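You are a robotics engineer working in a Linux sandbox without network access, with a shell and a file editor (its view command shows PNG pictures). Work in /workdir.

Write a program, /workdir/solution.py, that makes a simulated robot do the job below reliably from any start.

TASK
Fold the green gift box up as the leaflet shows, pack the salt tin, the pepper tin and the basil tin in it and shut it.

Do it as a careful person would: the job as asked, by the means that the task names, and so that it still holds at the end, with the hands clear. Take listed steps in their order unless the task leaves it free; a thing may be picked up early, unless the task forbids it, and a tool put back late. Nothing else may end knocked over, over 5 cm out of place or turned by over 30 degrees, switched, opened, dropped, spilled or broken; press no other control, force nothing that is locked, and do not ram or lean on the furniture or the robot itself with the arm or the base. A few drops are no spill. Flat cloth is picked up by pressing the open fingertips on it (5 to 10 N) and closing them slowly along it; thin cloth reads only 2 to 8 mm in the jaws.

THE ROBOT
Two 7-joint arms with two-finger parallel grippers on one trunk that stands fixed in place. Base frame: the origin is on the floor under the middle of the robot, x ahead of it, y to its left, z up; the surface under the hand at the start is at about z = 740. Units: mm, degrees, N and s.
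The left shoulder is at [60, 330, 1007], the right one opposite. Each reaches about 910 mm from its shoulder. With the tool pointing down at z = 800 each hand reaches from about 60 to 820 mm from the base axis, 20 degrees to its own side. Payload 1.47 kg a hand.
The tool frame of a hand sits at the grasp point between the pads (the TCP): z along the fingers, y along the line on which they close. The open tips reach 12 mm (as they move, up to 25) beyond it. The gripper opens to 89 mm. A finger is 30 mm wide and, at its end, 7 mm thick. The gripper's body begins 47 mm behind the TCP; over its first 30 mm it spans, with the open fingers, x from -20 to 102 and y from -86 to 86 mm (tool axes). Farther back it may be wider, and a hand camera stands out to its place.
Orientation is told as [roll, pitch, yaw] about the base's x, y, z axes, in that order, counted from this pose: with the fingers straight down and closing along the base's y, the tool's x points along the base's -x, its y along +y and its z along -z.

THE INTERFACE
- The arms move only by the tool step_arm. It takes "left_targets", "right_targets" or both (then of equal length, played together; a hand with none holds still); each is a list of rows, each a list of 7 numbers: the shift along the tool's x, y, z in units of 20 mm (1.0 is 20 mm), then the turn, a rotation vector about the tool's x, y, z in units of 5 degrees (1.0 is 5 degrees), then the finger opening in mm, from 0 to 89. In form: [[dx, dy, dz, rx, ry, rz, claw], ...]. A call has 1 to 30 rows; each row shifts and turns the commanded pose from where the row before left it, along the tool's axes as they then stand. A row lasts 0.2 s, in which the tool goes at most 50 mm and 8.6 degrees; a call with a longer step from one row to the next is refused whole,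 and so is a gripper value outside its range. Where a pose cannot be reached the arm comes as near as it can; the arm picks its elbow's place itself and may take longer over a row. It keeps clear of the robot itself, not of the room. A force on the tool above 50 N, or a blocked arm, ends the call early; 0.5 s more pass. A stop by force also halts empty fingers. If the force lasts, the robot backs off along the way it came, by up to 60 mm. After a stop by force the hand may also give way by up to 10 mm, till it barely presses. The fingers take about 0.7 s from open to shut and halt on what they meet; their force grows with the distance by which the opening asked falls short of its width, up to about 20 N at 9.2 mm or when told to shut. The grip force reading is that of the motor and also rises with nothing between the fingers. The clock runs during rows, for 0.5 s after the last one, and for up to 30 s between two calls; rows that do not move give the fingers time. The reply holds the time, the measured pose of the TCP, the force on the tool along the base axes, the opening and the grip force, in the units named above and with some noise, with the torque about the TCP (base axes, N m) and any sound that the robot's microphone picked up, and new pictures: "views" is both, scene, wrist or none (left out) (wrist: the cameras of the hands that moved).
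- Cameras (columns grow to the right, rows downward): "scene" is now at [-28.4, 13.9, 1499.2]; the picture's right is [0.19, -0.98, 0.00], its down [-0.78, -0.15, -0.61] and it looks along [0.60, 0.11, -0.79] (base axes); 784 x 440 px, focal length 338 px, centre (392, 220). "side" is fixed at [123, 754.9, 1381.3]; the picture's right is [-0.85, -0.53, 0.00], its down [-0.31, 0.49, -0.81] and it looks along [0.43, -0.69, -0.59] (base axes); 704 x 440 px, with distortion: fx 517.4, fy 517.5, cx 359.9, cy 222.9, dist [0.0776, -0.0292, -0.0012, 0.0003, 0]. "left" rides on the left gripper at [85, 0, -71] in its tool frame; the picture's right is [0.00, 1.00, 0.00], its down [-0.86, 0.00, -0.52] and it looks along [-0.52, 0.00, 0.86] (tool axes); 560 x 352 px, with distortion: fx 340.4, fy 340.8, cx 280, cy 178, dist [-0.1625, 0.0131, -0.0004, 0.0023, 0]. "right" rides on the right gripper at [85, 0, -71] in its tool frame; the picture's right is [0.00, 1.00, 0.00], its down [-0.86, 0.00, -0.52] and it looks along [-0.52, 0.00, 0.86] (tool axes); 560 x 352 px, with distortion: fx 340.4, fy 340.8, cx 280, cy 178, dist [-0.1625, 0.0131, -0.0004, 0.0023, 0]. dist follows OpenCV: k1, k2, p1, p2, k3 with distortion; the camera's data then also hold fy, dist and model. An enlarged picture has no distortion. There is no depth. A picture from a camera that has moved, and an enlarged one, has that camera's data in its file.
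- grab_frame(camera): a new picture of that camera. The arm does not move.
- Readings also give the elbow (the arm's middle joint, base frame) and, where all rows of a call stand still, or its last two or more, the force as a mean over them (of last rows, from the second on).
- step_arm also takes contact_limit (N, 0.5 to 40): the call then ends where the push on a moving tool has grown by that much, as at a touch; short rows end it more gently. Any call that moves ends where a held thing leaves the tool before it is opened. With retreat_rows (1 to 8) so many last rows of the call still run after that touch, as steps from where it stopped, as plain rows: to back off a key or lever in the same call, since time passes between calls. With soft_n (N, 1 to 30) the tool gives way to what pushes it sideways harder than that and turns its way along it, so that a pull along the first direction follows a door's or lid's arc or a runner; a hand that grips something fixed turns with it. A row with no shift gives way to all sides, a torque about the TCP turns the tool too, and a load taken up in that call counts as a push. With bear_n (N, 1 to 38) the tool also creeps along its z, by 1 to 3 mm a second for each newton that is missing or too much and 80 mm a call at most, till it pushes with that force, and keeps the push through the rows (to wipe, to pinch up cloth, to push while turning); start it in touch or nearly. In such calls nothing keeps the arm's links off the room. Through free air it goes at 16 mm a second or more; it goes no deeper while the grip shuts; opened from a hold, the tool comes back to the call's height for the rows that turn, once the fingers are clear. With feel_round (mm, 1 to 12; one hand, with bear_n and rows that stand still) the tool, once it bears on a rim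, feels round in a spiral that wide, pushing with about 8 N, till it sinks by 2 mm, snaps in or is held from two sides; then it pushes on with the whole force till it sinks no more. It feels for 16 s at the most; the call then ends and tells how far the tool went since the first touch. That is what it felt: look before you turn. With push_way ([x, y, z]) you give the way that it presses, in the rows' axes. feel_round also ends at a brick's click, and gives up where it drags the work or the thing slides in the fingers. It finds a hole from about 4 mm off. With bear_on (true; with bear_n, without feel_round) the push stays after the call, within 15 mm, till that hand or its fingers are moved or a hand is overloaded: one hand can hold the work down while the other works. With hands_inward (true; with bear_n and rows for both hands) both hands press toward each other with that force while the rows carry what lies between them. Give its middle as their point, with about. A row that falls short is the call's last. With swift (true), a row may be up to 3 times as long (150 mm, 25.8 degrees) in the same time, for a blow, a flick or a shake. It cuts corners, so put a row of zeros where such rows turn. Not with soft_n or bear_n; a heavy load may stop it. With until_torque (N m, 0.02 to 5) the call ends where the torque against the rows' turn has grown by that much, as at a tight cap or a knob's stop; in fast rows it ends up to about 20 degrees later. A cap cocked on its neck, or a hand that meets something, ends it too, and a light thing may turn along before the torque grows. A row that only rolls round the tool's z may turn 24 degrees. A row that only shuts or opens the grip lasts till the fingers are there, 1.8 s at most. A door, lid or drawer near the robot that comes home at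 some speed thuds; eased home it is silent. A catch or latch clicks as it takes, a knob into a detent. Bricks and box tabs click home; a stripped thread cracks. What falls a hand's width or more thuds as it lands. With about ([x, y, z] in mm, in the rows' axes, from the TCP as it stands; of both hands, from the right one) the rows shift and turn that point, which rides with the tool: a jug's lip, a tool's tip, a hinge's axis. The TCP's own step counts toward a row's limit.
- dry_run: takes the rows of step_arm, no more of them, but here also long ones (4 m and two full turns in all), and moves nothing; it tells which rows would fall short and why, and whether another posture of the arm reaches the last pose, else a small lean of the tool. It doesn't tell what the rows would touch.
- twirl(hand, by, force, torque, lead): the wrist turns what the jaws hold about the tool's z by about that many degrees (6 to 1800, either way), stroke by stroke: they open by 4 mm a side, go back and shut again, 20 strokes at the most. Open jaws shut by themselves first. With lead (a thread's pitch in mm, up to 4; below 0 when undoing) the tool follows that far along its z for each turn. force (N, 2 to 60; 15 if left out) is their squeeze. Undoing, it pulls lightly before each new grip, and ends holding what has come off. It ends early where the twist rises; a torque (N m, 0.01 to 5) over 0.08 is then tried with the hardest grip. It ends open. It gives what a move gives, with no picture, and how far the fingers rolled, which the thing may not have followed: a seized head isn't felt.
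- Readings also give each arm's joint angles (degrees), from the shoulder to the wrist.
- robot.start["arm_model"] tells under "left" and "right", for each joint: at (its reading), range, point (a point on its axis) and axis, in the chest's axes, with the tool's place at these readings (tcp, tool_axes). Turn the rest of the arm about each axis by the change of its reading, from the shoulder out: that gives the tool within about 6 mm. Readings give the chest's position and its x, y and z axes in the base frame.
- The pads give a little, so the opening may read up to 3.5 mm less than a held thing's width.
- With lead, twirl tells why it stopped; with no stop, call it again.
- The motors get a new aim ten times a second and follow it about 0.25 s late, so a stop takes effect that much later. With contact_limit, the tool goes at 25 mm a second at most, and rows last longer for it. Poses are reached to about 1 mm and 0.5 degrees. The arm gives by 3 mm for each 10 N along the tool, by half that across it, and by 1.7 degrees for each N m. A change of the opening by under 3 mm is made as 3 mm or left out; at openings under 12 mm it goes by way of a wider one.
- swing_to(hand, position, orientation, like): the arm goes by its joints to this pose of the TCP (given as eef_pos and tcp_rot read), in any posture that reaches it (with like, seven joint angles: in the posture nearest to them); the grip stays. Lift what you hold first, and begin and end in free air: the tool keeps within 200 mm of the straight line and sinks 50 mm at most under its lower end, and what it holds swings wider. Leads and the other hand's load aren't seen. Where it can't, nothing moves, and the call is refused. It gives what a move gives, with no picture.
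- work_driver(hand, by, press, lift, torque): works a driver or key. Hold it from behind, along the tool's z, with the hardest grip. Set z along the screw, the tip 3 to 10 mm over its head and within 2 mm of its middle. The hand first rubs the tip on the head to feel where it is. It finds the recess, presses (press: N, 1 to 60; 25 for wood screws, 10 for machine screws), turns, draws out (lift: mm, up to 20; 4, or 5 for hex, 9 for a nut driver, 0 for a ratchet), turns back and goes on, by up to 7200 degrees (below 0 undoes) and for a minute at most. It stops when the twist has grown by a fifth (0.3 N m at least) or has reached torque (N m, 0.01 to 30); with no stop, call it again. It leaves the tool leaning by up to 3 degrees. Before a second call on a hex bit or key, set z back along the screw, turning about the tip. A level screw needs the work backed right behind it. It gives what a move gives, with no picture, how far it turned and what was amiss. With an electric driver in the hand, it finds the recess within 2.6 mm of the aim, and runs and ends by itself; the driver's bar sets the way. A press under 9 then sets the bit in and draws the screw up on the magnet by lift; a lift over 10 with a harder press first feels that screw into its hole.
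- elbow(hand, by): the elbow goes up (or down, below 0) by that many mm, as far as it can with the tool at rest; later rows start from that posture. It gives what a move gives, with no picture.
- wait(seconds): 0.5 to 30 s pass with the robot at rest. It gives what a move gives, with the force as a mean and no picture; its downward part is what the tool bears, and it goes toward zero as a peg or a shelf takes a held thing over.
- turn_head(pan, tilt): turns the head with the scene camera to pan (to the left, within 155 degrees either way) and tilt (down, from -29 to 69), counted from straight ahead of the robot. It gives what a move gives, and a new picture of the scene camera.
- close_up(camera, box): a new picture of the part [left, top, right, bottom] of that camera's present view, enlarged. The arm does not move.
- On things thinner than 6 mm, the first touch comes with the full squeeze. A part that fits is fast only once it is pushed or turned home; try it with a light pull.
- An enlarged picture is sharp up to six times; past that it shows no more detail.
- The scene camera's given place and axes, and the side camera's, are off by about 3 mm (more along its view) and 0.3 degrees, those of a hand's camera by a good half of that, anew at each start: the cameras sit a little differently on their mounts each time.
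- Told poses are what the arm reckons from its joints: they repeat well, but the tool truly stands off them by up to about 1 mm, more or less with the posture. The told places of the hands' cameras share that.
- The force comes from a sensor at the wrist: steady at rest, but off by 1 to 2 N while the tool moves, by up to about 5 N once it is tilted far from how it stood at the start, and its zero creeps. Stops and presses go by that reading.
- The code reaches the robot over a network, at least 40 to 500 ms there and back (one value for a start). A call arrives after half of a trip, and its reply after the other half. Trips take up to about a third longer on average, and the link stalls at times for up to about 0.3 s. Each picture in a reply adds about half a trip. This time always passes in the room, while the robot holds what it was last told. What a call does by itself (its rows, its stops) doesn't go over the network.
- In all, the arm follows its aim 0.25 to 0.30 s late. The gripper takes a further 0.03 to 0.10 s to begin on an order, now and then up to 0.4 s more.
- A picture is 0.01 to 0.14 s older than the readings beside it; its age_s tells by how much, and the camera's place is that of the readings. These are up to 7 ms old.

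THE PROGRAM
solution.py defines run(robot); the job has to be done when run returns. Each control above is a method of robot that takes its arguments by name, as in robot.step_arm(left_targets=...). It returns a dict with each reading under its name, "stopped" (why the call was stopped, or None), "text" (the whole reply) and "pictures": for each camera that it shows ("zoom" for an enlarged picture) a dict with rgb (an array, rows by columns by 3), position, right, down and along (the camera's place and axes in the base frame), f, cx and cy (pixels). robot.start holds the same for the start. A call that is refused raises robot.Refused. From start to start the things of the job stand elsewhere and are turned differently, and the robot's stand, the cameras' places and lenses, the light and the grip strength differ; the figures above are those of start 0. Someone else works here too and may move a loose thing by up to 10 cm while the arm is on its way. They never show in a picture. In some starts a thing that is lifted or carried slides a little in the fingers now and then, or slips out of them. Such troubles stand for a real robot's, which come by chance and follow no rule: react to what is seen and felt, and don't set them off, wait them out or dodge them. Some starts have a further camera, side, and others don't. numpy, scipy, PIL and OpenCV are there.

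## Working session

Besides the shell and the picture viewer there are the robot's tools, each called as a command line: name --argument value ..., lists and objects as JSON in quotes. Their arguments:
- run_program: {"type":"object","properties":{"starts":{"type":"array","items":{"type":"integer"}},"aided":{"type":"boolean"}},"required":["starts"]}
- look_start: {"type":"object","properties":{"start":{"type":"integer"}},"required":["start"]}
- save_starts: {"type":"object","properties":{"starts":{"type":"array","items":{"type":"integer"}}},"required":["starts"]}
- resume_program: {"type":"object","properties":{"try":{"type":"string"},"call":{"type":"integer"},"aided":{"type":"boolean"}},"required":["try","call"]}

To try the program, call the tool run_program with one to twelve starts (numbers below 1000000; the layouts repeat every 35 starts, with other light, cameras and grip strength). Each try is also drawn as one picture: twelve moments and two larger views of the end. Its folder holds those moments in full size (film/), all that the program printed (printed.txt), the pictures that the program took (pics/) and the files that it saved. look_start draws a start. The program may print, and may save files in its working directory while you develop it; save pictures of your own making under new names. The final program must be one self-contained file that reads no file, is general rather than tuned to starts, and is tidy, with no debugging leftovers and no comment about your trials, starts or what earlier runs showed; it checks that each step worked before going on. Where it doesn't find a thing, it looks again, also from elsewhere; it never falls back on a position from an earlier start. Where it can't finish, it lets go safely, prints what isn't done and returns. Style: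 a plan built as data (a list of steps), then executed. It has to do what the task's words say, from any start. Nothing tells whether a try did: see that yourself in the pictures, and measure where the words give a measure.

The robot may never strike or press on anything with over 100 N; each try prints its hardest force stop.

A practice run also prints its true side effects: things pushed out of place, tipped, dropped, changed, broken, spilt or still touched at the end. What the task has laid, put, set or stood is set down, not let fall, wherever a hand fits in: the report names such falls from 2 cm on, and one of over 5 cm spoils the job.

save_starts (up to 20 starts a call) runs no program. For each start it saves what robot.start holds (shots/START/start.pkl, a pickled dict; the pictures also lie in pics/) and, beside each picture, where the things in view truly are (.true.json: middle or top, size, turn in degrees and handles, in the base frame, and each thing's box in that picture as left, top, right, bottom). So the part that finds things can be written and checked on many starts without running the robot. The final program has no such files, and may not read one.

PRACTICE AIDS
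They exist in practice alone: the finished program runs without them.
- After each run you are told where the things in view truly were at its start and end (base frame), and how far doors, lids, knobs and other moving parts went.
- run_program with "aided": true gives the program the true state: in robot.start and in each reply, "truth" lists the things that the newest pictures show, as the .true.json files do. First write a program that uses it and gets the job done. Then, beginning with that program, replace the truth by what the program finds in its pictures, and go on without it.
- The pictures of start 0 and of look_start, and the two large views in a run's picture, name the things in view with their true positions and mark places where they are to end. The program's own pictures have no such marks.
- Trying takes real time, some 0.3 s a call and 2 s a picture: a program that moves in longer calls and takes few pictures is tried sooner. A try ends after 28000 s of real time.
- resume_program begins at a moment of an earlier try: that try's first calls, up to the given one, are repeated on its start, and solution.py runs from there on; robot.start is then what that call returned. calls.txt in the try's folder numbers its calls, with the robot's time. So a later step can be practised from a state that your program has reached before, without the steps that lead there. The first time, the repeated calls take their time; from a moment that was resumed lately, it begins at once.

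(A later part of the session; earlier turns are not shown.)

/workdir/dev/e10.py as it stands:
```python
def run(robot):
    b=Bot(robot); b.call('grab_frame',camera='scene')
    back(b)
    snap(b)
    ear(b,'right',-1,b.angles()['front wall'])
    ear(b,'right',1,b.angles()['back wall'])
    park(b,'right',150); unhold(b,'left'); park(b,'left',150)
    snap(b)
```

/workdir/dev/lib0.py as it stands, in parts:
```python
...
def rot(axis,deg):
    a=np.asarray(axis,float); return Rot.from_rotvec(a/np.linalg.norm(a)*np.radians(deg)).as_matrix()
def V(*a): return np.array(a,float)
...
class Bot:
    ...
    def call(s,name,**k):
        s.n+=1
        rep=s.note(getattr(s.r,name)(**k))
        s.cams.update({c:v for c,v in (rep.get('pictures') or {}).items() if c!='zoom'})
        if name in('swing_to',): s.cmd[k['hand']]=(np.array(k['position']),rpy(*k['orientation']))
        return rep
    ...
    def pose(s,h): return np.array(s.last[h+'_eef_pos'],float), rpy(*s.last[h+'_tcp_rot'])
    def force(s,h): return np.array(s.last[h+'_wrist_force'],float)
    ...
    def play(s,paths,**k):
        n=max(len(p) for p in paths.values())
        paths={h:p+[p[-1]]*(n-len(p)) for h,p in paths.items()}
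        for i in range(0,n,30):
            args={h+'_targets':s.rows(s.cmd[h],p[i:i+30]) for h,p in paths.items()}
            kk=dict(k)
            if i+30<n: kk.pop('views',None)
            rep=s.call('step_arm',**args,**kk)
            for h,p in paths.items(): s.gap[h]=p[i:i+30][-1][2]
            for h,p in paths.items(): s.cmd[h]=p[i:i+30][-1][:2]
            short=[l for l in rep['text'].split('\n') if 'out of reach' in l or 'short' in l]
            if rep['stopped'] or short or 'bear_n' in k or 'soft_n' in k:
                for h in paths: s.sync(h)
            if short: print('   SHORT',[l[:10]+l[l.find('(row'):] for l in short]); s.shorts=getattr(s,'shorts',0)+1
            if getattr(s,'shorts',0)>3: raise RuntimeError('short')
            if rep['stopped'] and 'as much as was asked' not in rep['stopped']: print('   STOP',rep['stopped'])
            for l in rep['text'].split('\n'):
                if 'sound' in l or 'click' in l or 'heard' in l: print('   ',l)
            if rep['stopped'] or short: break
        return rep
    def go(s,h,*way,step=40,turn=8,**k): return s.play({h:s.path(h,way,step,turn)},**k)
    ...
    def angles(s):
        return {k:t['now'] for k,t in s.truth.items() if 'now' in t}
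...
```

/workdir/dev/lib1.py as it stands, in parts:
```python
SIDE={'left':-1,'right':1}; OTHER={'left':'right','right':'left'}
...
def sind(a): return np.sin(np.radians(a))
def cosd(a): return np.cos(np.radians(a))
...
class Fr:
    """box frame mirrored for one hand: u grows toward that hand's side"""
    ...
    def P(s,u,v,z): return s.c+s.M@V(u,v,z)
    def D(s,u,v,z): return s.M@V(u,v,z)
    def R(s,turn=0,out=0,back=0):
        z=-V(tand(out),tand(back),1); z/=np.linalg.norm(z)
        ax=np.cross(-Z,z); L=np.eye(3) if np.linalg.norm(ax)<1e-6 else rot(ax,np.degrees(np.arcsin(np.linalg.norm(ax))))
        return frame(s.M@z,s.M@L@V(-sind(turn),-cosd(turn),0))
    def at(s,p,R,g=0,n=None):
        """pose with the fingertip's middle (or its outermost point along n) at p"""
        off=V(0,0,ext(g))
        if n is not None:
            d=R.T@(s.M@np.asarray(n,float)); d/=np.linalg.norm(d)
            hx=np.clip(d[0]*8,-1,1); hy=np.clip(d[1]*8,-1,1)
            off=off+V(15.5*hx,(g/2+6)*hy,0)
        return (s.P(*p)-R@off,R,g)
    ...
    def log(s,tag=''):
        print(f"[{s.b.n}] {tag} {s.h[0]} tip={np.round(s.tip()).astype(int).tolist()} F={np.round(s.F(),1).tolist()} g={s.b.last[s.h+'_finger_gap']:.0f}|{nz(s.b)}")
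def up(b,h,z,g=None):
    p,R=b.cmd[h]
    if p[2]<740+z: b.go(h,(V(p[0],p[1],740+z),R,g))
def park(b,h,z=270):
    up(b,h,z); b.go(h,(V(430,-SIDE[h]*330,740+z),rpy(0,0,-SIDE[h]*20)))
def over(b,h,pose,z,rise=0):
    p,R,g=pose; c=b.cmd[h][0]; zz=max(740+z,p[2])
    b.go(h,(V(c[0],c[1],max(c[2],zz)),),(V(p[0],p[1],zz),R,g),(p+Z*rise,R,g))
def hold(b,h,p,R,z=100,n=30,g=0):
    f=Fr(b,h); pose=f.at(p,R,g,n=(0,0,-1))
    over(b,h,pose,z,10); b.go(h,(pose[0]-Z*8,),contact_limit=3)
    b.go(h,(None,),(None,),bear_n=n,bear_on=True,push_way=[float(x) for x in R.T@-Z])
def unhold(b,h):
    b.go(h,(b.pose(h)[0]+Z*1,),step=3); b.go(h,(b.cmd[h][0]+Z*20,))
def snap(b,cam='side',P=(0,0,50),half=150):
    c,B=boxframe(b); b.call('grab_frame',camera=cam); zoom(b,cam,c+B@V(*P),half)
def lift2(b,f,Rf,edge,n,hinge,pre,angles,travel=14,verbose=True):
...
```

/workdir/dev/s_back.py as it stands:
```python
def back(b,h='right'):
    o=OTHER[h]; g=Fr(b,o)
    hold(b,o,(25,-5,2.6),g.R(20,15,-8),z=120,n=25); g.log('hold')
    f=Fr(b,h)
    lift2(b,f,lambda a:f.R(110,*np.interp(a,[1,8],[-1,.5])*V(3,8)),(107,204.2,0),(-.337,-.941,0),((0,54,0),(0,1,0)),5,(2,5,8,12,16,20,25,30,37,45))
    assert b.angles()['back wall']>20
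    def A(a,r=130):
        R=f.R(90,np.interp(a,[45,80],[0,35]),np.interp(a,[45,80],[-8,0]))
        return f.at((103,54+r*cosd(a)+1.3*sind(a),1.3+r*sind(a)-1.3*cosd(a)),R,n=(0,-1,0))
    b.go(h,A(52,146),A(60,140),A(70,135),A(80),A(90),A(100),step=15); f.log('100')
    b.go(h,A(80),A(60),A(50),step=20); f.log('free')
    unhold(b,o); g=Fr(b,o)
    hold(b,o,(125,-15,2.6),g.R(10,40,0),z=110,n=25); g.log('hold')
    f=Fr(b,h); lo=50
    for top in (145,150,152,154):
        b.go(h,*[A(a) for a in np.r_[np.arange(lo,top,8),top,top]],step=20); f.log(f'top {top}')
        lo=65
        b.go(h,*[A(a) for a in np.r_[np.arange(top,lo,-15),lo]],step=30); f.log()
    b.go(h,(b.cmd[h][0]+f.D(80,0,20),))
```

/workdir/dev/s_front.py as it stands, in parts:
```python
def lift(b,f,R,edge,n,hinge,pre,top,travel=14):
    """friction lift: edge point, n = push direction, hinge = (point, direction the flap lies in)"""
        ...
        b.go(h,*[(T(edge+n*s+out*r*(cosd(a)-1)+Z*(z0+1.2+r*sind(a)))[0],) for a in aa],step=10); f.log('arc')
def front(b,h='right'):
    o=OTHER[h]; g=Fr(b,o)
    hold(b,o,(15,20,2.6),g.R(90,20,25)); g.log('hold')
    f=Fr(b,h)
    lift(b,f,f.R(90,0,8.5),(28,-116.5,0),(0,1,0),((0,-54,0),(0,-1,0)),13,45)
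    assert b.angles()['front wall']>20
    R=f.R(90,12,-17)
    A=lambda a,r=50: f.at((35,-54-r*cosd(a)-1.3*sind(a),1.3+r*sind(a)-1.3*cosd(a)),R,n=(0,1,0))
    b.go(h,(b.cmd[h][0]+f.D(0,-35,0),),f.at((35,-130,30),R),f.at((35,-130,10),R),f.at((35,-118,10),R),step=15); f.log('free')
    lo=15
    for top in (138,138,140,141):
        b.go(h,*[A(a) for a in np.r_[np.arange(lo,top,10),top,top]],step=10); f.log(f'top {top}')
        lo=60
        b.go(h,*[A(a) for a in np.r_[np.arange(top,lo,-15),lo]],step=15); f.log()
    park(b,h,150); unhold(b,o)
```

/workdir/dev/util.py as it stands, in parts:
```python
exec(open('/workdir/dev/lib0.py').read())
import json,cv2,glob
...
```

resume_program --try "019_start2" --call 40 --aided true

```text
start 2: the program ran to its end; ended at 394 s after 220 calls; force stops 1, the hardest at 50 N; side effects: gb salt on the floor; gift box is still touched; picture: runs/022_start2/film.png
truly, at the start (base frame, mm): green gift box middle [588.0, 30.0, 741.0], turned -173.0 degrees; salt tin middle [536.0, 240.0, 749.0], turned -74.0 degrees; green gift box inside top [589.0, 26.0, 743.0], turned -173.0 degrees; pepper tin middle [542.0, -304.0, 749.0], turned 0.0 degrees; basil tin middle [553.0, -385.0, 749.0], turned 28.0 degrees; green gift box right lid wing middle [509.0, -151.0, 741.0], turned to 0.0 degrees (shut 90.0, open 0.0); green gift box right front ear middle [470.0, 100.0, 741.0], turned to -0.0 degrees (shut 90.0, open 0.0); green gift box right back ear middle [490.0, -67.0, 741.0], turned to 0.0 degrees (shut 90.0, open 0.0); green gift box right outer wall middle [469.0, 15.0, 741.0], turned to -0.0 degrees (shut 90.0, open 0.0); green gift box right wall top middle [434.0, 11.0, 741.0], turned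 to 0.0 degrees (shut 90.0, open 0.0); green gift box front wall middle [578.0, 114.0, 741.0], turned to 0.0 degrees (shut 90.0, open 0.0); green gift box right inner wall middle [400.0, 7.0, 741.0], turned to 0.0 degrees (shut 90.0, open 0.0); green gift box lid middle [609.0, -139.0, 741.0], turned to -0.0 degrees (shut 90.0, open 0.0); green gift box tuck flap middle [619.0, -218.0, 741.0], turned to -0.0 degrees (shut 90.0, open 0.0); green gift box back wall middle [599.0, -55.0, 741.0], turned to -0.0 degrees (shut 90.0, open 0.0); green gift box left front ear middle [686.0, 126.0, 741.0], turned to -0.0 degrees (shut 90.0, open 0.0)
truly, at the end (base frame, mm): green gift box middle [490.0, 69.0, 741.0], turned -95.0 degrees; salt tin middle [424.0, 410.0, 9.0], turned 3.0 degrees; green gift box inside top [494.0, 69.0, 743.0], turned -95.0 degrees; pepper tin middle [542.0, -304.0, 749.0], turned 0.0 degrees; basil tin middle [553.0, -385.0, 749.0], turned 28.0 degrees; green gift box back wall middle [575.0, 61.0, 741.0], turned to -0.0 degrees (shut 90.0, open 0.0); green gift box right inner wall middle [472.0, -119.0, 742.0], turned to -0.1 degrees (shut 90.0, open 0.0); green gift box right outer wall middle [479.0, -50.0, 742.0], turned to 0.1 degrees (shut 90.0, open 0.0); green gift box right back ear middle [564.0, -47.0, 742.0], turned to 0.0 degrees (shut 90.0, open 0.0); green gift box front wall middle [428.0, 75.0, 772.0], turned to 75.3 degrees (shut 90.0, open 0.0); green gift box right wall top middle [475.0, -85.0, 742.0], turned to -0.1 degrees (shut 90.0, open 0.0); green gift box right front ear middle [418.0, -33.0, 771.0], turned to -0.0 degrees (shut 90.0, open 0.0); green gift box lid middle [659.0, 53.0, 741.0], turned to 0.0 degrees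 (shut 90.0, open 0.0); green gift box right lid wing middle [649.0, -47.0, 742.0], turned to 0.1 degrees (shut 90.0, open 0.0); green gift box left back ear middle [584.0, 169.0, 742.0], turned to 0.0 degrees (shut 90.0, open 0.0); green gift box left outer wall middle [501.0, 189.0, 742.0], turned to 0.0 degrees (shut 90.0, open 0.0)
truly, parts that move: green gift box right lid wing turns from 90 (shut) to 0 (open) degrees: 0 at the start, 0 to 8.3 on the way, 0.1 at the end; green gift box right front ear turns from 90 (shut) to 0 (open) degrees: -0 at the start, -0 to -0 on the way, -0 at the end; green gift box right back ear turns from 90 (shut) to 0 (open) degrees: 0 at the start, 0 to 0 on the way, 0 at the end; green gift box right outer wall turns from 90 (shut) to 0 (open) degrees: -0 at the start, -0 to 0.7 on the way, 0.1 at the end; green gift box right wall top turns from 90 (shut) to 0 (open) degrees: 0 at the start, -0.1 to 0 on the way, -0.1 at the end; green gift box front wall turns from 90 (shut) to 0 (open) degrees: 0 at the start, 0 to 75.7 on the way, 75.3 at the end; green gift box right inner wall turns from 90 (shut) to 0 (open) degrees: 0 at the start, -0.1 to 0 on the way, -0.1 at the end; green gift box lid turns from 90 (shut) to 0 (open) degrees: -0 at the start, -0.9 to 11.2 on the way, 0 at the end
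lean 8.5 pre 6 down 1.5 s=1.0 F=[0.7 7.2 1.2] (11,10,0,0 5.7) (11,10,0,0 5.7) (11,10,0,0 5.8) (11,10,0,0 5.7)
lean 8.5 pre 9 down 1.5 s=5.0 F=[0.5 9.5 0. ] (10,11,0,0 7.8) (10,11,0,0 7.5) (10,11,0,0 7.5) (10,11,0,0 7.6)
lean 8.5 pre 9 down 3 s=4.0 F=[0.2 9.8 1.9] (11,10,0,0 7.4) (11,10,0,0 7.2) (11,10,0,0 7.3) (11,10,0,0 7.1)
lean 15 pre 9 down 1.5 s=4.0 F=[ 1.2  9.4 -0.4] (11,10,0,0 6.6) (11,10,0,0 6.5) (11,10,0,0 6.3) (11,10,0,0 6.4)
   STOP stopped in row 1 (left hand): the force on the tool passed its limit at 50 N (the readings are from after the stop); the commanded pose is now the measured one
lean 15 pre 6 down 1.5 s=2.0 F=[0.2 7.2 1.3] (11,10,0,0 5.4) (11,10,0,0 5.6) (11,10,0,0 5.5) (11,10,0,0 5.4)
lean 4 pre 9 down 1.5 s=13.0 F=[1.5 2.3 2.7] (-0,0,0,0 -0.5) (-0,0,0,0 -0.2) (-0,0,0,0 -0.4) (-0,0,0,0 -0.2)
lean 22 pre 9 down 1.5 s=13.0 F=[0.9 1.5 2.3] (0,-0,0,0 -0.1) (0,-0,0,0 0.1) (0,-0,0,0 0.1) (0,-0,0,0 0.1)
lean 8.5 pre 5 down 1.5 s=13.0 F=[4.  0.  5.2] (-0,0,0,-0 0.3) (-0,0,0,-0 0.2) (-0,0,0,-0 0.1) (-0,0,0,-0 -0.0)
lean 8.5 pre 7 down 1.5 s=13.0 F=[ 3.8 -1.5  5.9] (-0,0,0,-0 0.1) (-0,0,0,-0 0.1) (-0,0,0,-0 0.1) (-0,0,0,-0 -0.0)
    heard: thud
lean 15 pre 5 down 1.5 s=13.0 F=[2.3 1.1 3.2] (-0,0,1,-0 -0.2) (-0,0,1,-0 0.0) (-0,0,1,-0 -0.1) (-0,0,1,-0 -0.1)
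lean 15 pre 7 down 1.5 s=13.0 F=[ 2.6 -0.2  3.5] (-0,0,0,-0 0.7) (-0,0,0,-0 0.4) (-0,0,0,-0 0.4) (-0,0,0,-0 0.4)
fw=75 tf=1 box=[490.0, 69.0, 741.0],-95.0,0
```

```bash
cd /workdir; python3 - <<'E'
s=open('/workdir/dev/s_back.py').read()
s=s.replace("lambda a:f.R(110,*np.interp(a,[1,8],[-1,.5])*V(3,8))","lambda a:f.R(110,-3.5,-9.5)").replace("5,(2,5,8,12,16,20,25,30,37,45))","6,(3,9,15,21,27,33,39,45))").replace("n=25","n=22")
open('/workdir/dev/s_back.py','w').write(s)
s=open('/workdir/dev/lib1.py').read()
s=s.replace("""g={s.b.last[s.h+'_finger_gap']:.0f}|""","""g={s.b.last[s.h+'_finger_gap']:.0f} o={np.linalg.norm(s.b.force(OTHER[s.h])):.0f}|""")
open('/workdir/dev/lib1.py','w').write(s)
s=open('/workdir/dev/lib0.py').read()
s=s.replace("print('   STOP',rep['stopped'])","raise RuntimeError(rep['stopped'])")
s=s.replace("""if abs(v)>=.5)+f" box={b.truth['box']['centre']},{b.truth['box']['yaw']},{b.truth['box']['tilt']}\"""","""if abs(v)>=1.5)+" @%d,%d,%d,%d"%(*b.truth['box']['centre'][:2],b.truth['box']['yaw'],b.truth['box']['tilt'])""")
open('/workdir/dev/lib0.py','w').write(s)
E
grep -n "def nz" dev/lib0.py; cat dev/lib0.py dev/lib1.py dev/s_*.py dev/e10.py > solution.py
```

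```text
94:def nz(b): return ' '.join(f"{''.join(w[0] for w in k.split())}={v:.0f}" for k,v in sorted(b.angles().items()) if abs(v)>=1.5)+" @%d,%d,%d,%d"%(*b.truth['box']['centre'][:2],b.truth['box']['yaw'],b.truth['box']['tilt'])
```

resume_program --try "019_start2" --call 40 --aided true

```text
start 2: the program ran to its end; ended at 192 s after 58 calls; force stops 0; side effects: none; picture: runs/023_start2/film.png
truly, at the start (base frame, mm): green gift box middle [588.0, 30.0, 741.0], turned -173.0 degrees; salt tin middle [536.0, 240.0, 749.0], turned -74.0 degrees; green gift box inside top [589.0, 26.0, 743.0], turned -173.0 degrees; pepper tin middle [542.0, -304.0, 749.0], turned 0.0 degrees; basil tin middle [553.0, -385.0, 749.0], turned 28.0 degrees; green gift box right lid wing middle [509.0, -151.0, 741.0], turned to 0.0 degrees (shut 90.0, open 0.0); green gift box right front ear middle [470.0, 100.0, 741.0], turned to -0.0 degrees (shut 90.0, open 0.0); green gift box right back ear middle [490.0, -67.0, 741.0], turned to 0.0 degrees (shut 90.0, open 0.0); green gift box right outer wall middle [469.0, 15.0, 741.0], turned to -0.0 degrees (shut 90.0, open 0.0); green gift box right wall top middle [434.0, 11.0, 741.0], turned to 0.0 degrees (shut 90.0, open 0.0); green gift box front wall middle [578.0, 114.0, 741.0], turned to 0.0 degrees (shut 90.0, open 0.0); green gift box right inner wall middle [400.0, 7.0, 741.0], turned to 0.0 degrees (shut 90.0, open 0.0); green gift box lid middle [609.0, -139.0, 741.0], turned to -0.0 degrees (shut 90.0, open 0.0); green gift box tuck flap middle [619.0, -218.0, 741.0], turned to -0.0 degrees (shut 90.0, open 0.0); green gift box back wall middle [599.0, -55.0, 741.0], turned to -0.0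 degrees (shut 90.0, open 0.0); green gift box left front ear middle [686.0, 126.0, 741.0], turned to -0.0 degrees (shut 90.0, open 0.0)
truly, at the end (base frame, mm): green gift box middle [514.0, 1.0, 749.0], turned -91.0 degrees; salt tin middle [482.0, 258.0, 749.0], turned -142.0 degrees; green gift box inside top [518.0, 1.0, 750.0], turned -91.0 degrees; pepper tin middle [542.0, -304.0, 749.0], turned 0.0 degrees; basil tin middle [553.0, -385.0, 749.0], turned 28.0 degrees; green gift box right inner wall middle [512.0, -188.0, 749.0], turned to -0.0 degrees (shut 90.0, open 0.0); green gift box left inner wall middle [516.0, 190.0, 749.0], turned to -0.0 degrees (shut 90.0, open 0.0); green gift box right wall top middle [512.0, -154.0, 749.0], turned to 0.0 degrees (shut 90.0, open 0.0); green gift box left wall top middle [515.0, 156.0, 749.0], turned to 0.3 degrees (shut 90.0, open 0.0); green gift box left front ear middle [450.0, 110.0, 784.0], turned to -0.0 degrees (shut 90.0, open 0.0); green gift box right front ear middle [470.0, -88.0, 793.0], turned to 79.9 degrees (shut 90.0, open 0.0); green gift box right outer wall middle [513.0, -119.0, 749.0], turned to 0.0 degrees (shut 90.0, open 0.0); green gift box left outer wall middle [515.0, 121.0, 749.0], turned to -0.0 degrees (shut 90.0, open 0.0); green gift box right back ear middle [596.0, -109.0, 742.0], turned to -0.0 degrees (shut 90.0, open 0.0); green gift box left back ear middle [599.0, 109.0, 742.0], turned to 1.4 degrees (shut 90.0, open 0.0); green gift box front wall middle [448.0, 2.0, 785.0], turned to 59.7 degrees (shut 90.0, open 0.0)
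truly, parts that move: green gift box right lid wing turns from 90 (shut) to 0 (open) degrees: 0 at the start, 0 to 8.8 on the way, 0.9 at the end; green gift box right front ear turns from 90 (shut) to 0 (open) degrees: -0 at the start, -0 to 156.8 on the way, 79.9 at the end; green gift box right back ear turns from 90 (shut) to 0 (open) degrees: 0 at the start, -0.7 to 0 on the way, -0 at the end; green gift box right outer wall turns from 90 (shut) to 0 (open) degrees: -0 at the start, -0 to -0 on the way, 0 at the end; green gift box right wall top turns from 90 (shut) to 0 (open) degrees: 0 at the start, 0 to 0 on the way, 0 at the end; green gift box front wall turns from 90 (shut) to 0 (open) degrees: 0 at the start, 0 to 75.7 on the way, 59.7 at the end; green gift box right inner wall turns from 90 (shut) to 0 (open) degrees: 0 at the start, 0 to 0 on the way, -0 at the end; green gift box lid turns from 90 (shut) to 0 (open) degrees: -0 at the start, -0 to 16.8 on the way, 6.5 at the end
2, -0.2] g=0 o=23|bw=2 fw=76 l=2 @513,-2,-91,0
[13] a9 s2.4 fa6.1 r tip=[111, 208, 23] F=[2.7, 5.6, -0.1] g=0 o=23|bw=5 fw=76 l=5 rlw=4 @512,-2,-91,0
[14] a15 s2.4 fa5.1 r tip=[111, 204, 37] F=[1.4, 5.2, 0.1] g=0 o=23|bw=9 fw=76 l=7 rlw=6 @512,-2,-91,0
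[15] a21 s2.8 fa5.0 r tip=[111, 199, 53] F=[1.9, 5.0, 0.4] g=0 o=23|bw=13 fw=76 l=11 rlw=8 @512,-2,-91,0
[16] a27 s3.3 fa4.3 r tip=[111, 193, 67] F=[1.9, 4.5, 0.2] g=0 o=23|bw=17 fw=76 l=13 rlw=8 @512,-2,-91,0
[17] a33 s4.1 fa5.8 r tip=[110, 185, 81] F=[2.2, 5.8, 1.4] g=0 o=23|bw=22 fw=76 l=15 rlw=8 @512,-2,-91,0
[18] a39 s4.2 fa6.6 r tip=[110, 176, 93] F=[2.4, 6.1, 2.7] g=0 o=23|bw=26 fw=76 l=16 rlw=9 @512,-2,-91,0
[19] a45 s3.9 fa5.8 r tip=[110, 166, 105] F=[2.3, 5.3, 2.7] g=0 o=23|bw=32 fw=76 l=17 rlw=9 @512,-2,-91,0
[20] 100 r tip=[103, 38, 129] F=[0.6, 0.1, 0.0] g=0 o=23|bw=8 fw=76 l=17 rlw=9 @512,-2,-91,0
[21] free r tip=[105, 144, 101] F=[0.1, -0.1, 0.3] g=0 o=24|bw=8 fw=76 l=5 @512,-2,-91,0
[26] hold l tip=[119, -30, 5] F=[3.5, -6.3, 19.5] g=0 o=0|bw=9 fw=75 l=6 @511,-1,-91,0
[27] top 145 r tip=[102, -47, 77] F=[0.2, -0.3, 0.2] g=0 o=22|bw=9 fw=75 l=6 @511,-1,-91,0
[28]  r tip=[105, 115, 119] F=[0.1, -0.4, 0.1] g=0 o=25|bw=9 fw=75 l=6 @511,-1,-91,0
[29] top 150 r tip=[103, -54, 68] F=[0.1, -0.3, 0.0] g=0 o=22|bw=9 fw=75 l=6 @512,-1,-91,0
[30]  r tip=[106, 116, 118] F=[0.2, 0.3, -0.1] g=0 o=21|bw=9 fw=75 l=6 @512,-1,-91,0
[31] top 152 r tip=[103, -55, 64] F=[0.4, -0.4, 0.3] g=0 o=24|bw=9 fw=75 l=6 @512,-1,-91,0
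[32]  r tip=[105, 115, 119] F=[0.0, -0.3, -0.3] g=0 o=22|bw=9 fw=75 l=6 @512,-1,-91,0
[33] top 154 r tip=[103, -58, 60] F=[0.4, -0.4, 0.2] g=0 o=24|bw=9 fw=75 l=6 @512,-1,-91,0
[34]  r tip=[105, 115, 118] F=[-0.2, -0.8, 0.4] g=0 o=22|bw=9 fw=75 l=6 @512,-1,-91,0
[39] top 160 r tip=[56, -34, 33] F=[0.5, 0.7, 0.6] g=0 o=23|bw=9 fw=67 l=6 rfe=157 @512,-1,-91,0
[40]  r tip=[102, -42, 34] F=[0.3, 0.0, 0.4] g=0 o=23|bw=9 fw=60 l=6 rfe=83 @512,-1,-91,0
[41] top 160 r tip=[55, -33, 33] F=[0.7, 0.4, 0.5] g=0 o=23|bw=9 fw=62 l=6 rfe=154 @512,-1,-91,0
[42]  r tip=[100, -37, 45] F=[2.0, 4.3, 19.1] g=0 o=22|bw=9 fw=38 l=6 rfe=86 @512,-1,-91,0
[46] top 160 r tip=[43, 83, 25] F=[0.7, -0.2, 0.4] g=0 o=23|bw=7 fw=59 l=6 rfe=80 @513,0,-90,0
[47]  r tip=[104, 82, 40] F=[0.3, -0.6, 0.6] g=0 o=24|bw=7 fw=59 l=6 rfe=80 @513,0,-90,0
[48] top 160 r tip=[42, 83, 25] F=[0.6, -0.1, 0.2] g=0 o=23|bw=7 fw=59 l=6 rfe=80 @513,-1,-90,0
[49]  r tip=[104, 82, 40] F=[0.4, -0.7, -0.1] g=0 o=23|bw=7 fw=59 l=6 rfe=80 @513,-1,-90,0
```

```bash
cd /workdir; for r in 012 013; do echo == $r; cat runs/${r}_start2/printed.txt | cut -c1-900; done; cat runs/023_start2/calls.txt | sed -n '40,100p' | tr '\n' ';'
```

```text
== 012
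(-117.3,9.2 F -0.3,0.1 a23.4 M-4)
(-109.0,13.6 F -4.8,1.0 a33.3 M5) (-103.9,20.7 F -2.0,-1.5 a41.2 M114) (-98.5,29.4 F -2.0,-1.8 a49.2 M137) (-93.6,36.4 F -2.3,-2.4 a55.7 M178) (-86.9,42.0 F -3.0,-2.1 a63.3 M191) (-78.2,47.2 F -2.4,-2.6 a72.3 M175)
75 (-69.1,48.8 F -0.5,0.0 a33.6 M24) (-77.1,45.9 F -0.0,-0.2 a33.6 M10) (-84.7,40.4 F -0.3,-0.1 a33.6 M18) (-90.6,34.5 F -0.2,0.0 a33.6 M7) (-96.0,28.4 F -0.1,0.1 a33.6 M-3) fw=34 box=[597.0, 14.0, 741.0],-173.0,0
95 (-52.3,51.1 F -0.2,-0.1 a33.6 M12) (-60.8,50.5 F 0.0,0.1 a33.6 M-4) (-68.9,48.7 F -0.2,-0.1 a33.6 M14) (-77.1,45.7 F -0.2,0.0 a33.6 M9) (-85.0,41.4 F 0.0,-0.1 a33.6 M5) (-91.6,35.1 F -0.2,0.2 a33.6 M-6) (-97.0,28.6 F -0.1,-0.3 a33.6 M23) fw=34 box=[597.0, 14.0, 741.0],-173.0,0
Traceback (most recent call last):
  File "solution.py", line 127, in run
    if top in (95,130): zoom(b,'side',W(0,-50,30),120)
                        ~~~~^^^^^^^^^^^^^^^^^^^^^^^^^^
  File "solution.py", line 77, in zoom
    cam=b.cams[camera]
        ~~~~~~^^^^^^^^
KeyError: 'side'
== 013
(-117.2,9.7 F -0.6,0.1 a23.4 M-1)
(-107.7,13.3 F -4.4,1.2 a34.6 M-11) (-103.4,21.0 F -2.1,-1.4 a41.8 M111) (-98.6,29.1 F -2.2,-2.2 a49.0 M160) (-93.6,36.3 F -2.8,-2.0 a55.7 M179) (-86.5,42.1 F -2.7,-2.5 a63.6 M193) (-78.9,47.2 F -2.6,-2.6 a71.8 M185)
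75 (-70.7,50.0 F -4.3,1.0 a71.9 M196) (-78.0,45.8 F -1.9,0.2 a64.8 M80) (-88.6,38.2 F -1.8,0.2 a54.6 M61) (-96.7,28.4 F -1.3,-0.3 a47.6 M48) bw=2 fw=48 row=1 box=[595.0, 29.0, 743.0],-172.0,2
95 (-53.5,51.7 F -3.5,0.7 a91.2 M180) (-61.3,51.1 F -2.4,-0.1 a82.3 M119) (-73.9,47.5 F -1.3,-0.1 a68.2 M61) (-85.1,41.2 F -0.9,-0.5 a58.1 M54) (-94.1,31.4 F -0.4,-0.3 a52.3 M24) (-101.2,20.9 F -0.2,-0.1 a47.2 M8) fw=47 row=1 box=[595.0, 30.0, 742.0],-172.0,0
115 (-35.8,47.6 F -3.3,0.3 a112.1 M157) (-43.9,50.4 F -2.0,0.3 a102.3 M99) (-57.7,50.9 F -1.4,-0.2 a88.1 M72) (-69.5,49.3 F -0.3,-0.5 a75.4 M23) (-81.9,43.2 F -0.6,0.2 a65.3 M18) (-91.9,35.3 F -0.1,0.1 a59.1 M-0) fw=59 row=1 box=[595.0, 30.0, 742.0],-172.0,0
130 (-25.7,41.0 F -3.5,0.9 a127.0 M165) (-32.2,45.7 F -1.9,0.5 a117.0 M96) (-44.4,49.7 F -1.3,0.6 a104.0 M71) (-57.0,50.3 F -1.0,0.0 a91.5 M50) (-70.0,48.7 F -0.5,0.3 a78.8 M17) (-81.9,42.9 F 0.1,0.1 a68.5 M-8) fw=68 low=1 row=1 box=[595.0, 30.0, 742.0],-172.0,0
145 (-19.2,31.5 F -6.9,3.1 a139.6 M317) (-21.5,37.2 F -1.2,1.1 a133.1 M81) (-32.5,44.8 F -0.8,0.6 a117.9 M48) (-43.6,49.5 F -0.7,0.0 a105.9 M34) (-57.5,50.2 F -0.4,-0.2 a92.9 M19) fw=93 lfe=-1 rfe=-1 box=[596.0, 30.0, 742.0],-172.0,0
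160 (-12.1,27.7 F -11.2,16.5 a146.8 M971) (-13.2,29.3 F -3.5,3.7 a145.2 M247) (-21.3,37.1 F -1.2,1.1 a132.5 M77) (-31.8,44.6 F -0.9,0.1 a117.4 M42) (-44.0,49.1 F -0.5,0.2 a104.9 M25) (-56.6,50.5 F -0.1,-0.1 a92.5 M6) fw=92 lfe=-8 rfe=-8 box=[597.0, 29.0, 742.0],-173.0,0
175 (-3.1,18.4 F -3.2,16.9 a160.3 M804) (-5.6,20.0 F -0.5,5.9 a157.5 M255) (-12.7,27.6 F -0.3,1.7 a144.9 M68) (-21.1,37.0 F -1.0,0.6 a128.8 M53) (-31.7,44.7 F -0.7,0.1 a113.7 M33) (-44.1,49.5 F -0.2,0.0 a100.6 M10) fw=101 lfe=-36 rbe=0 rfe=-36 row=0 box=[602.0, 24.0, 742.0],-174.0,0
40 72.9 s step_arm;41 73.1 s grab_frame;42 77.3 s step_arm;43 78.8 s step_arm;44 79.9 s step_arm;45 83.6 s step_arm;46 84.8 s step_arm;47 86.3 s step_arm;48 87.2 s step_arm;49 88.2 s step_arm;50 89.1 s step_arm;51 90.0 s step_arm;52 90.9 s step_arm;53 91.8 s step_arm;54 92.8 s step_arm;55 93.7 s step_arm;56 94.6 s step_arm;57 95.5 s step_arm;58 96.5 s step_arm;59 97.4 s step_arm;60 100.7 s step_arm;61 103.1 s step_arm;62 104.2 s step_arm;63 105.9 s step_arm;64 109.0 s step_arm;65 110.2 s step_arm;66 111.3 s step_arm;67 115.5 s step_arm;68 118.8 s step_arm;69 122.3 s step_arm;70 125.6 s step_arm;71 129.1 s step_arm;72 132.6 s step_arm;73 136.3 s step_arm;74 139.8 s step_arm;75 141.3 s step_arm;76 141.5 s grab_frame;77 141.8 s close_up;78 145.6 s step_arm;79 151.7 s step_arm;80 154.1 s step_arm;81 158.0 s step_arm;82 160.3 s step_arm;83 161.8 s step_arm;84 164.5 s step_arm;85 165.6 s step_arm;86 171.4 s step_arm;87 173.7 s step_arm;88 177.2 s step_arm;89 179.7 s step_arm;90 181.8 s step_arm;91 182.7 s step_arm;92 185.0 s step_arm;93 186.3 s step_arm;94 187.2 s step_arm;95 189.3 s step_arm;96 191.3 s step_arm;97 191.5 s grab_frame;98 191.8 s close_up;
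```

```bash
cd /workdir; cat > dev/s_back.py <<'E'
def back(b,h='right'):
    o=OTHER[h]; g=Fr(b,o)
    hold(b,o,(25,-5,2.6),g.R(20,15,-12),z=120,n=22)
    f=Fr(b,h)
    lift2(b,f,lambda a:f.R(110,-3.5,-9.5),(107,204.2,0),(-.337,-.941,0),((0,54,0),(0,1,0)),4.5,(3,9,15,21,27,33,40,47,54,61),verbose=False); f.log('lifted')
    b.go(h,(b.cmd[h][0]+f.D(15,25,5),),(b.cmd[h][0]+f.D(40,50,15),)); f.log('rest')
    assert b.angles()['back wall']>12
    R=f.R(90,38,0)
    def A(a):
        if a<90: return f.at((100,54+154*cosd(a)-2,154*sind(a)-20),R,n=(0,-1,0))
        return f.at((100,54+134*cosd(a)+1.3*sind(a),1.3+134*sind(a)),R,n=(0,-1,0))
    a0=b.angles()['back wall']+b.angles()['lid']*.6
    s=A(a0); b.go(h,(s[0]+f.D(50,10,20),R),(s[0]+f.D(0,10,0),R)); f.log('behind')
    for aa in ((0,5,10,15),(22,30,40),(50,60,75)):
        b.go(h,*[A(a0+a) for a in aa],step=15); f.log()
    b.go(h,A(80),A(60),A(45),step=20); f.log('free')
    unhold(b,o); g=Fr(b,o)
    hold(b,o,(125,-15,2.6),g.R(10,40,0),z=110,n=22); g.log('hold')
    f=Fr(b,h); lo=50
    for top in (150,155,158,160):
        b.go(h,*[A(a) for a in np.r_[np.arange(lo,top,8),top,top]],step=20); f.log(f'top {top}')
        lo=70
        b.go(h,*[A(a) for a in np.r_[np.arange(top,lo,-15),lo]],step=30); f.log()
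    b.go(h,(b.cmd[h][0]+f.D(80,0,20),))
E
cat > dev/e10.py <<'E'
def run(robot):
    b=Bot(robot); b.call('grab_frame',camera='scene')
    back(b)
    snap(b,P=(0,0,100),half=200)
E
cat dev/lib0.py dev/lib1.py dev/s_*.py dev/e10.py > solution.py
```

```text
(no output)
```

resume_program --try "019_start2" --call 40 --aided true

```text
start 2: the program crashed; ended at 100 s after 21 calls; force stops 0; side effects: gift box is still touched; picture: runs/024_start2/film.png
truly, at the start (base frame, mm): green gift box middle [588.0, 30.0, 741.0], turned -173.0 degrees; salt tin middle [536.0, 240.0, 749.0], turned -74.0 degrees; green gift box inside top [589.0, 26.0, 743.0], turned -173.0 degrees; pepper tin middle [542.0, -304.0, 749.0], turned 0.0 degrees; basil tin middle [553.0, -385.0, 749.0], turned 28.0 degrees; green gift box right lid wing middle [509.0, -151.0, 741.0], turned to 0.0 degrees (shut 90.0, open 0.0); green gift box right front ear middle [470.0, 100.0, 741.0], turned to -0.0 degrees (shut 90.0, open 0.0); green gift box right back ear middle [490.0, -67.0, 741.0], turned to 0.0 degrees (shut 90.0, open 0.0); green gift box right outer wall middle [469.0, 15.0, 741.0], turned to -0.0 degrees (shut 90.0, open 0.0); green gift box right wall top middle [434.0, 11.0, 741.0], turned to 0.0 degrees (shut 90.0, open 0.0); green gift box front wall middle [578.0, 114.0, 741.0], turned to 0.0 degrees (shut 90.0, open 0.0); green gift box right inner wall middle [400.0, 7.0, 741.0], turned to 0.0 degrees (shut 90.0, open 0.0); green gift box lid middle [609.0, -139.0, 741.0], turned to -0.0 degrees (shut 90.0, open 0.0); green gift box tuck flap middle [619.0, -218.0, 741.0], turned to -0.0 degrees (shut 90.0, open 0.0); green gift box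 back wall middle [599.0, -55.0, 741.0], turned to -0.0 degrees (shut 90.0, open 0.0); green gift box left front ear middle [686.0, 126.0, 741.0], turned to -0.0 degrees (shut 90.0, open 0.0)
truly, at the end (base frame, mm): green gift box middle [512.0, -1.0, 741.0], turned -91.0 degrees; salt tin middle [482.0, 258.0, 749.0], turned -142.0 degrees; green gift box inside top [516.0, -1.0, 743.0], turned -91.0 degrees; pepper tin middle [542.0, -304.0, 749.0], turned 0.0 degrees; basil tin middle [553.0, -385.0, 749.0], turned 28.0 degrees; green gift box front wall middle [451.0, 0.0, 772.0], turned to 75.6 degrees (shut 90.0, open 0.0); green gift box back wall middle [598.0, -2.0, 742.0], turned to 0.2 degrees (shut 90.0, open 0.0); green gift box left outer wall middle [514.0, 119.0, 742.0], turned to 0.0 degrees (shut 90.0, open 0.0); green gift box left front ear middle [452.0, 109.0, 771.0], turned to -0.0 degrees (shut 90.0, open 0.0); green gift box left back ear middle [598.0, 107.0, 742.0], turned to 0.0 degrees (shut 90.0, open 0.0); green gift box left wall top middle [514.0, 154.0, 742.0], turned to -0.0 degrees (shut 90.0, open 0.0); green gift box right outer wall middle [511.0, -121.0, 742.0], turned to 0.0 degrees (shut 90.0, open 0.0); green gift box right front ear middle [449.0, -109.0, 771.0], turned to -0.0 degrees (shut 90.0, open 0.0); green gift box left inner wall middle [515.0, 188.0, 742.0], turned to -0.0 degrees (shut 90.0, open 0.0); green gift box right back ear middle [595.0, -111.0, 742.0], turned to 0.0 degrees (shut 90.0, open 0.0); green gift box right lid wing middle [681.0, -103.0, 742.0], turned to 0.4 degrees (shut 90.0, open 0.0)
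truly, parts that move: green gift box right lid wing turns from 90 (shut) to 0 (open) degrees: 0 at the start, 0 to 6.6 on the way, 0.4 at the end; green gift box right front ear turns from 90 (shut) to 0 (open) degrees: -0 at the start, -0 to -0 on the way, -0 at the end; green gift box right back ear turns from 90 (shut) to 0 (open) degrees: 0 at the start, 0 to 0 on the way, 0 at the end; green gift box right outer wall turns from 90 (shut) to 0 (open) degrees: -0 at the start, -0 to -0 on the way, 0 at the end; green gift box right wall top turns from 90 (shut) to 0 (open) degrees: 0 at the start, 0 to 0 on the way, 0 at the end; green gift box front wall turns from 90 (shut) to 0 (open) degrees: 0 at the start, 0 to 75.7 on the way, 75.6 at the end; green gift box right inner wall turns from 90 (shut) to 0 (open) degrees: 0 at the start, 0 to 0 on the way, 0 at the end; green gift box lid turns from 90 (shut) to 0 (open) degrees: -0 at the start, -0 to 10.4 on the way, 0.5 at the end
[10] pre 1.5 [ 0.3 -0.2  0.1] r tip=[109, 211, 0] F=[0.2, 5.8, 1.7] g=0 o=23|fw=76 @513,-1,-90,0
[20] lifted r tip=[105, 127, 122] F=[0.3, -0.4, -0.1] g=0 o=24|fw=76 @512,-1,-91,0
[21] rest r tip=[145, 177, 137] F=[-0.4, -0.4, -0.1] g=0 o=25|fw=76 @512,-1,-91,0
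Traceback (most recent call last):
  File "solution.py", line 262, in run
    back(b)
    ~~~~^^^
  File "solution.py", line 168, in back
    assert b.angles()['back wall']>12
           ^^^^^^^^^^^^^^^^^^^^^^^^^^
AssertionError
```

```bash
cd /workdir; python3 - <<'E'
s=open('/workdir/dev/s_front.py').read()
i=s.index("def front(b")
s=s[:i]+'''def FA(f,a,r=50): return f.at((35,-54-r*cosd(a)-1.3*sind(a),1.3+r*sind(a)-1.3*cosd(a)),f.R(90,12,-17),n=(0,1,0))
def front(b,h='right'):
    o=OTHER[h]; g=Fr(b,o)
    hold(b,o,(15,20,2.6),g.R(90,20,25),n=28); g.log('hold')
    f=Fr(b,h)
    lift(b,f,f.R(90,0,8.5),(28,-116.5,0),(0,1,0),((0,-54,0),(0,-1,0)),13,45)
    assert b.angles()['front wall']>20
    R=f.R(90,12,-17)
    b.go(h,(b.cmd[h][0]+f.D(0,-35,0),),f.at((35,-130,30),R),f.at((35,-130,10),R),f.at((35,-118,10),R),step=15); f.log('free')
    b.go(h,*[FA(f,a) for a in np.r_[np.arange(15,125,10),125]],step=10); f.log()
    b.go(h,*[FA(f,a) for a in np.r_[np.arange(120,45,-15),45]],step=15); f.log()
    park(b,h,150); unhold(b,o)
def front2(b,h='right'):
    f=Fr(b,h); over(b,h,FA(f,35),130); lo=35
    for top in (144,148,150):
        b.go(h,*[FA(f,a) for a in np.r_[np.arange(lo,top,10),top,top]],step=10); f.log(f'top {top}')
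        lo=65
        b.go(h,*[FA(f,a) for a in np.r_[np.arange(top,lo,-15),lo]],step=15); f.log()
    up(b,h,130)
'''
open('/workdir/dev/s_front.py','w').write(s)
E
cat > dev/s_back.py <<'E'
def grasp_front(b,o,W,u=45,z=130):
    g=Fr(b,o); R=g.R(90,0,-20); e=V(0,-sind(20),cosd(20))
    top=V(u,-54-62.5*cosd(W),62.5*sind(W))
    over(b,o,g.at(top+e*25,R,50),z); b.go(o,g.at(top-e*26,R,50))
    p=g.at(V(u,-54,1.3)+e*34,R,0)
    b.go(o,(p[0],R,12),step=10); b.go(o,(None,None,0),(None,),(None,)); g.log('grasp')
    return g
def roll(b,g,pose,deg,pivot):
    Q=rot(g.B@Y,-SIDE[g.h]*-deg); P=g.P(pivot,0,0)
    return (P+Q@(pose[0]-P),Q@pose[1],0)
def back(b,h='right'):
    o=OTHER[h]
    g=grasp_front(b,o,b.angles()['front wall']); home=b.cmd[o]
    f=Fr(b,h); R=f.R(0,60,0)
    def A(a,u=None):
        u=np.interp(a,[80,120],[112,98]) if u is None else u
        r=126; side=np.interp(a,[0,45,90],[16,23,17])
        return f.at((u,54+r*cosd(a)+side*sind(a),r*sind(a)-side*cosd(a)*(a<90)),R)
    over(b,h,f.at((175,180,20),R),130)
    b.go(o,*[roll(b,g,home,d,135) for d in (4,8,12,15)]); g.log('tilt'); print(b.truth['right lid wing'])
    b.go(h,f.at((112,180,20),R),step=15); f.log('under')
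    b.go(o,*[roll(b,g,home,d,135) for d in (10,5,0)]); g.log('down')
    b.go(o,(None,None,40),(None,),(None,)); b.go(o,(b.cmd[o][0]-home[1][:,2]*60,)); g.log('off')
    hold(b,o,(25,-5,2.6),g.R(20,15,-5),z=110,n=20); g.log('hold')
    for aa in ((17,25),(35,45),(55,65),(75,85)):
        b.go(h,*[A(a) for a in aa],step=15); f.log()
    b.go(h,A(70),A(55),A(40),A(30),step=20); f.log('free')
    unhold(b,o); g=Fr(b,o)
    hold(b,o,(125,-15,2.6),g.R(10,40,0),z=110,n=20); g.log('hold')
    f=Fr(b,h); lo=30
    for top in (150,155,158):
        b.go(h,*[A(a) for a in np.r_[np.arange(lo,top,8),top,top]],step=20); f.log(f'top {top}')
        lo=70
        b.go(h,*[A(a) for a in np.r_[np.arange(top,lo,-15),lo]],step=30); f.log()
    b.go(h,(b.cmd[h][0]+f.D(80,0,20),))
E
cat > dev/e10.py <<'E'
def run(robot):
    b=Bot(robot); b.call('grab_frame',camera='scene')
    front(b)
    back(b)
    snap(b,P=(0,0,100),half=200)
E
cat dev/lib0.py dev/lib1.py dev/s_*.py dev/e10.py > solution.py
```

```text
(no output)
```

resume_program --try "017_start2" --call 9 --aided true

```text
start 2: the program ran to its end; ended at 118 s after 56 calls; force stops 0; side effects: gift box left side is still touched; picture: runs/025_start2/film.png
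truly, at the start (base frame, mm): green gift box middle [588.0, 30.0, 741.0], turned -173.0 degrees; salt tin middle [536.0, 240.0, 749.0], turned -74.0 degrees; green gift box inside top [589.0, 26.0, 743.0], turned -173.0 degrees; pepper tin middle [542.0, -304.0, 749.0], turned 0.0 degrees; basil tin middle [553.0, -385.0, 749.0], turned 28.0 degrees; green gift box right lid wing middle [509.0, -151.0, 741.0], turned to 0.0 degrees (shut 90.0, open 0.0); green gift box right front ear middle [470.0, 100.0, 741.0], turned to -0.0 degrees (shut 90.0, open 0.0); green gift box right back ear middle [490.0, -67.0, 741.0], turned to 0.0 degrees (shut 90.0, open 0.0); green gift box right outer wall middle [469.0, 15.0, 741.0], turned to -0.0 degrees (shut 90.0, open 0.0); green gift box right wall top middle [434.0, 11.0, 741.0], turned to 0.0 degrees (shut 90.0, open 0.0); green gift box front wall middle [578.0, 114.0, 741.0], turned to 0.0 degrees (shut 90.0, open 0.0); green gift box right inner wall middle [400.0, 7.0, 741.0], turned to 0.0 degrees (shut 90.0, open 0.0); green gift box lid middle [609.0, -139.0, 741.0], turned to -0.0 degrees (shut 90.0, open 0.0); green gift box tuck flap middle [619.0, -218.0, 741.0], turned to -0.0 degrees (shut 90.0, open 0.0); green gift box back wall middle [599.0, -55.0, 741.0], turned to -0.0 degrees (shut 90.0, open 0.0); green gift box left front ear middle [686.0, 126.0, 741.0], turned to -0.0 degrees (shut 90.0, open 0.0)
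truly, at the end (base frame, mm): green gift box middle [511.0, 3.0, 742.0], turned -88.0 degrees; salt tin middle [483.0, 262.0, 749.0], turned -143.0 degrees; green gift box inside top [515.0, 3.0, 743.0], turned -88.0 degrees; pepper tin middle [542.0, -304.0, 749.0], turned 0.0 degrees; basil tin middle [553.0, -385.0, 749.0], turned 28.0 degrees; green gift box left outer wall middle [508.0, 123.0, 741.0], turned to -0.0 degrees (shut 90.0, open 0.0); green gift box left wall top middle [506.0, 158.0, 742.0], turned to 1.1 degrees (shut 90.0, open 0.0); green gift box left front ear middle [437.0, 110.0, 767.0], turned to -0.2 degrees (shut 90.0, open 0.0); green gift box left inner wall middle [505.0, 192.0, 743.0], turned to 1.2 degrees (shut 90.0, open 0.0); green gift box left back ear middle [592.0, 115.0, 742.0], turned to 1.3 degrees (shut 90.0, open 0.0); green gift box front wall middle [440.0, 1.0, 767.0], turned to 56.4 degrees (shut 90.0, open 0.0); green gift box right back ear middle [599.0, -103.0, 742.0], turned to 0.1 degrees (shut 90.0, open 0.0); green gift box back wall middle [597.0, 6.0, 742.0], turned to 0.2 degrees (shut 90.0, open 0.0); green gift box right inner wall middle [517.0, -186.0, 742.0], turned to 0.0 degrees (shut 90.0, open 0.0); green gift box right lid wing middle [684.0, -91.0, 748.0], turned to 15.3 degrees (shut 90.0, open 0.0); green gift box right wall top middle [516.0, -151.0, 742.0], turned to 0.0 degrees (shut 90.0, open 0.0)
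truly, parts that move: green gift box right lid wing turns from 90 (shut) to 0 (open) degrees: 0 at the start, 0 to 25 on the way, 15.3 at the end; green gift box right front ear turns from 90 (shut) to 0 (open) degrees: -0 at the start, -0 to -0 on the way, 0 at the end; green gift box right back ear turns from 90 (shut) to 0 (open) degrees: 0 at the start, 0 to 0.1 on the way, 0.1 at the end; green gift box right outer wall turns from 90 (shut) to 0 (open) degrees: -0 at the start, -0 to 0.3 on the way, 0.2 at the end; green gift box right wall top turns from 90 (shut) to 0 (open) degrees: 0 at the start, 0 to 0 on the way, 0 at the end; green gift box front wall turns from 90 (shut) to 0 (open) degrees: 0 at the start, 0 to 114.5 on the way, 56.4 at the end; green gift box right inner wall turns from 90 (shut) to 0 (open) degrees: 0 at the start, 0 to 0 on the way, 0 at the end; green gift box lid turns from 90 (shut) to 0 (open) degrees: -0 at the start, -0.5 to 5.4 on the way, -0.3 at the end
[4] hold l tip=[0, 16, 8] F=[4.6, -6.1, 19.9] g=0 o=0| @505,-1,-91,0
[15] pre 10.5 r tip=[26, -119, 1] F=[2.0, -14.0, 10.2] g=0 o=27| @509,-1,-91,0
[-2.7  3.8 26.4]
[16] arc r tip=[28, -114, 14] F=[0.1, -7.8, -1.7] g=0 o=28|fw=13 @511,-2,-91,0
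[17] arc r tip=[28, -98, 44] F=[3.2, -9.9, 4.1] g=0 o=27|fw=44 @511,-2,-90,0
[18] free r tip=[35, -118, 9] F=[0.4, -0.4, 0.0] g=0 o=27|fw=17 @511,-2,-90,0
[19]  r tip=[32, -33, 41] F=[0.5, -2.8, 1.8] g=0 o=28|fw=114 @514,-1,-90,0
[20]  r tip=[31, -95, 34] F=[0.6, -0.2, 0.3] g=0 o=28|fw=57 @514,-1,-90,0
[28] grasp l tip=[46, -65, 23] F=[0.8, 0.9, 5.2] g=3 o=0|fw=69 @510,0,-90,0
[30] tilt l tip=[60, -65, 46] F=[-1.6, -0.7, 4.8] g=3 o=1|fw=69 liw=3 low=3 lwt=9 @509,9,-90,14
{'name': 'green gift box right lid wing', 'centre': [679.0, -89.0, 801.0], 'handles': [[689.0, -111.0, 806.0]], 'moves': 'turns', 'axis': [-1.0, 0.01, 0.01], 'pivot': [677.0, -66.0, 795.0], 'now': 0.0, 'shut_open': [90.0, 0.0]}
[31] under r tip=[112, 181, 19] F=[0.4, -0.6, 0.4] g=0 o=5|fw=69 liw=3 low=3 lwt=9 @509,9,-90,14
[32] down l tip=[47, -65, 24] F=[1.8, -1.2, 7.3] g=3 o=2|bw=2 fw=78 low=2 rlw=5 @510,1,-89,8
[34] off l tip=[47, -87, 77] F=[0.1, 0.0, -0.1] g=40 o=1|bw=2 fw=56 rlw=3 @511,3,-89,8
[37] hold l tip=[23, -5, 3] F=[4.7, -6.6, 17.6] g=0 o=2|bw=10 fw=56 l=5 rlw=15 @511,4,-88,0
[38]  r tip=[112, 177, 33] F=[0.3, 0.3, -1.8] g=0 o=20|bw=12 fw=56 l=5 rlw=25 @511,3,-88,0
[39]  r tip=[112, 160, 72] F=[0.2, -0.6, 0.0] g=0 o=23|fw=56 l=5 rlw=15 @512,3,-88,0
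[40]  r tip=[112, 126, 104] F=[0.7, -0.3, 0.1] g=0 o=20|fw=56 l=5 rlw=15 @512,3,-88,0
[41]  r tip=[110, 83, 123] F=[0.7, -0.5, 0.0] g=0 o=20|fw=56 l=5 rlw=15 @512,3,-88,0
[42] free r tip=[113, 174, 43] F=[0.6, -0.7, 0.5] g=0 o=20|fw=56 rlw=15 @512,3,-88,0
[47] hold l tip=[120, -30, 5] F=[2.5, -5.2, 17.3] g=0 o=1|fw=56 rlw=15 @511,3,-88,0
[48] top 150 r tip=[98, -47, 63] F=[0.7, -0.2, 0.1] g=0 o=22|fw=56 rlw=15 @511,3,-88,0
[49]  r tip=[112, 116, 110] F=[0.3, -0.7, 0.2] g=0 o=22|fw=56 rlw=15 @511,3,-88,0
[50] top 155 r tip=[98, -53, 53] F=[0.2, -0.4, 0.0] g=0 o=21|fw=56 rlw=15 @511,3,-88,0
[51]  r tip=[112, 116, 110] F=[0.6, -0.5, -0.2] g=0 o=21|fw=56 rlw=15 @511,3,-88,0
[52] top 158 r tip=[98, -57, 47] F=[0.4, -0.4, 0.3] g=0 o=21|fw=56 rlw=15 @511,3,-88,0
[53]  r tip=[112, 116, 111] F=[0.5, -0.4, -0.1] g=0 o=21|fw=56 rlw=15 @511,3,-88,0
```

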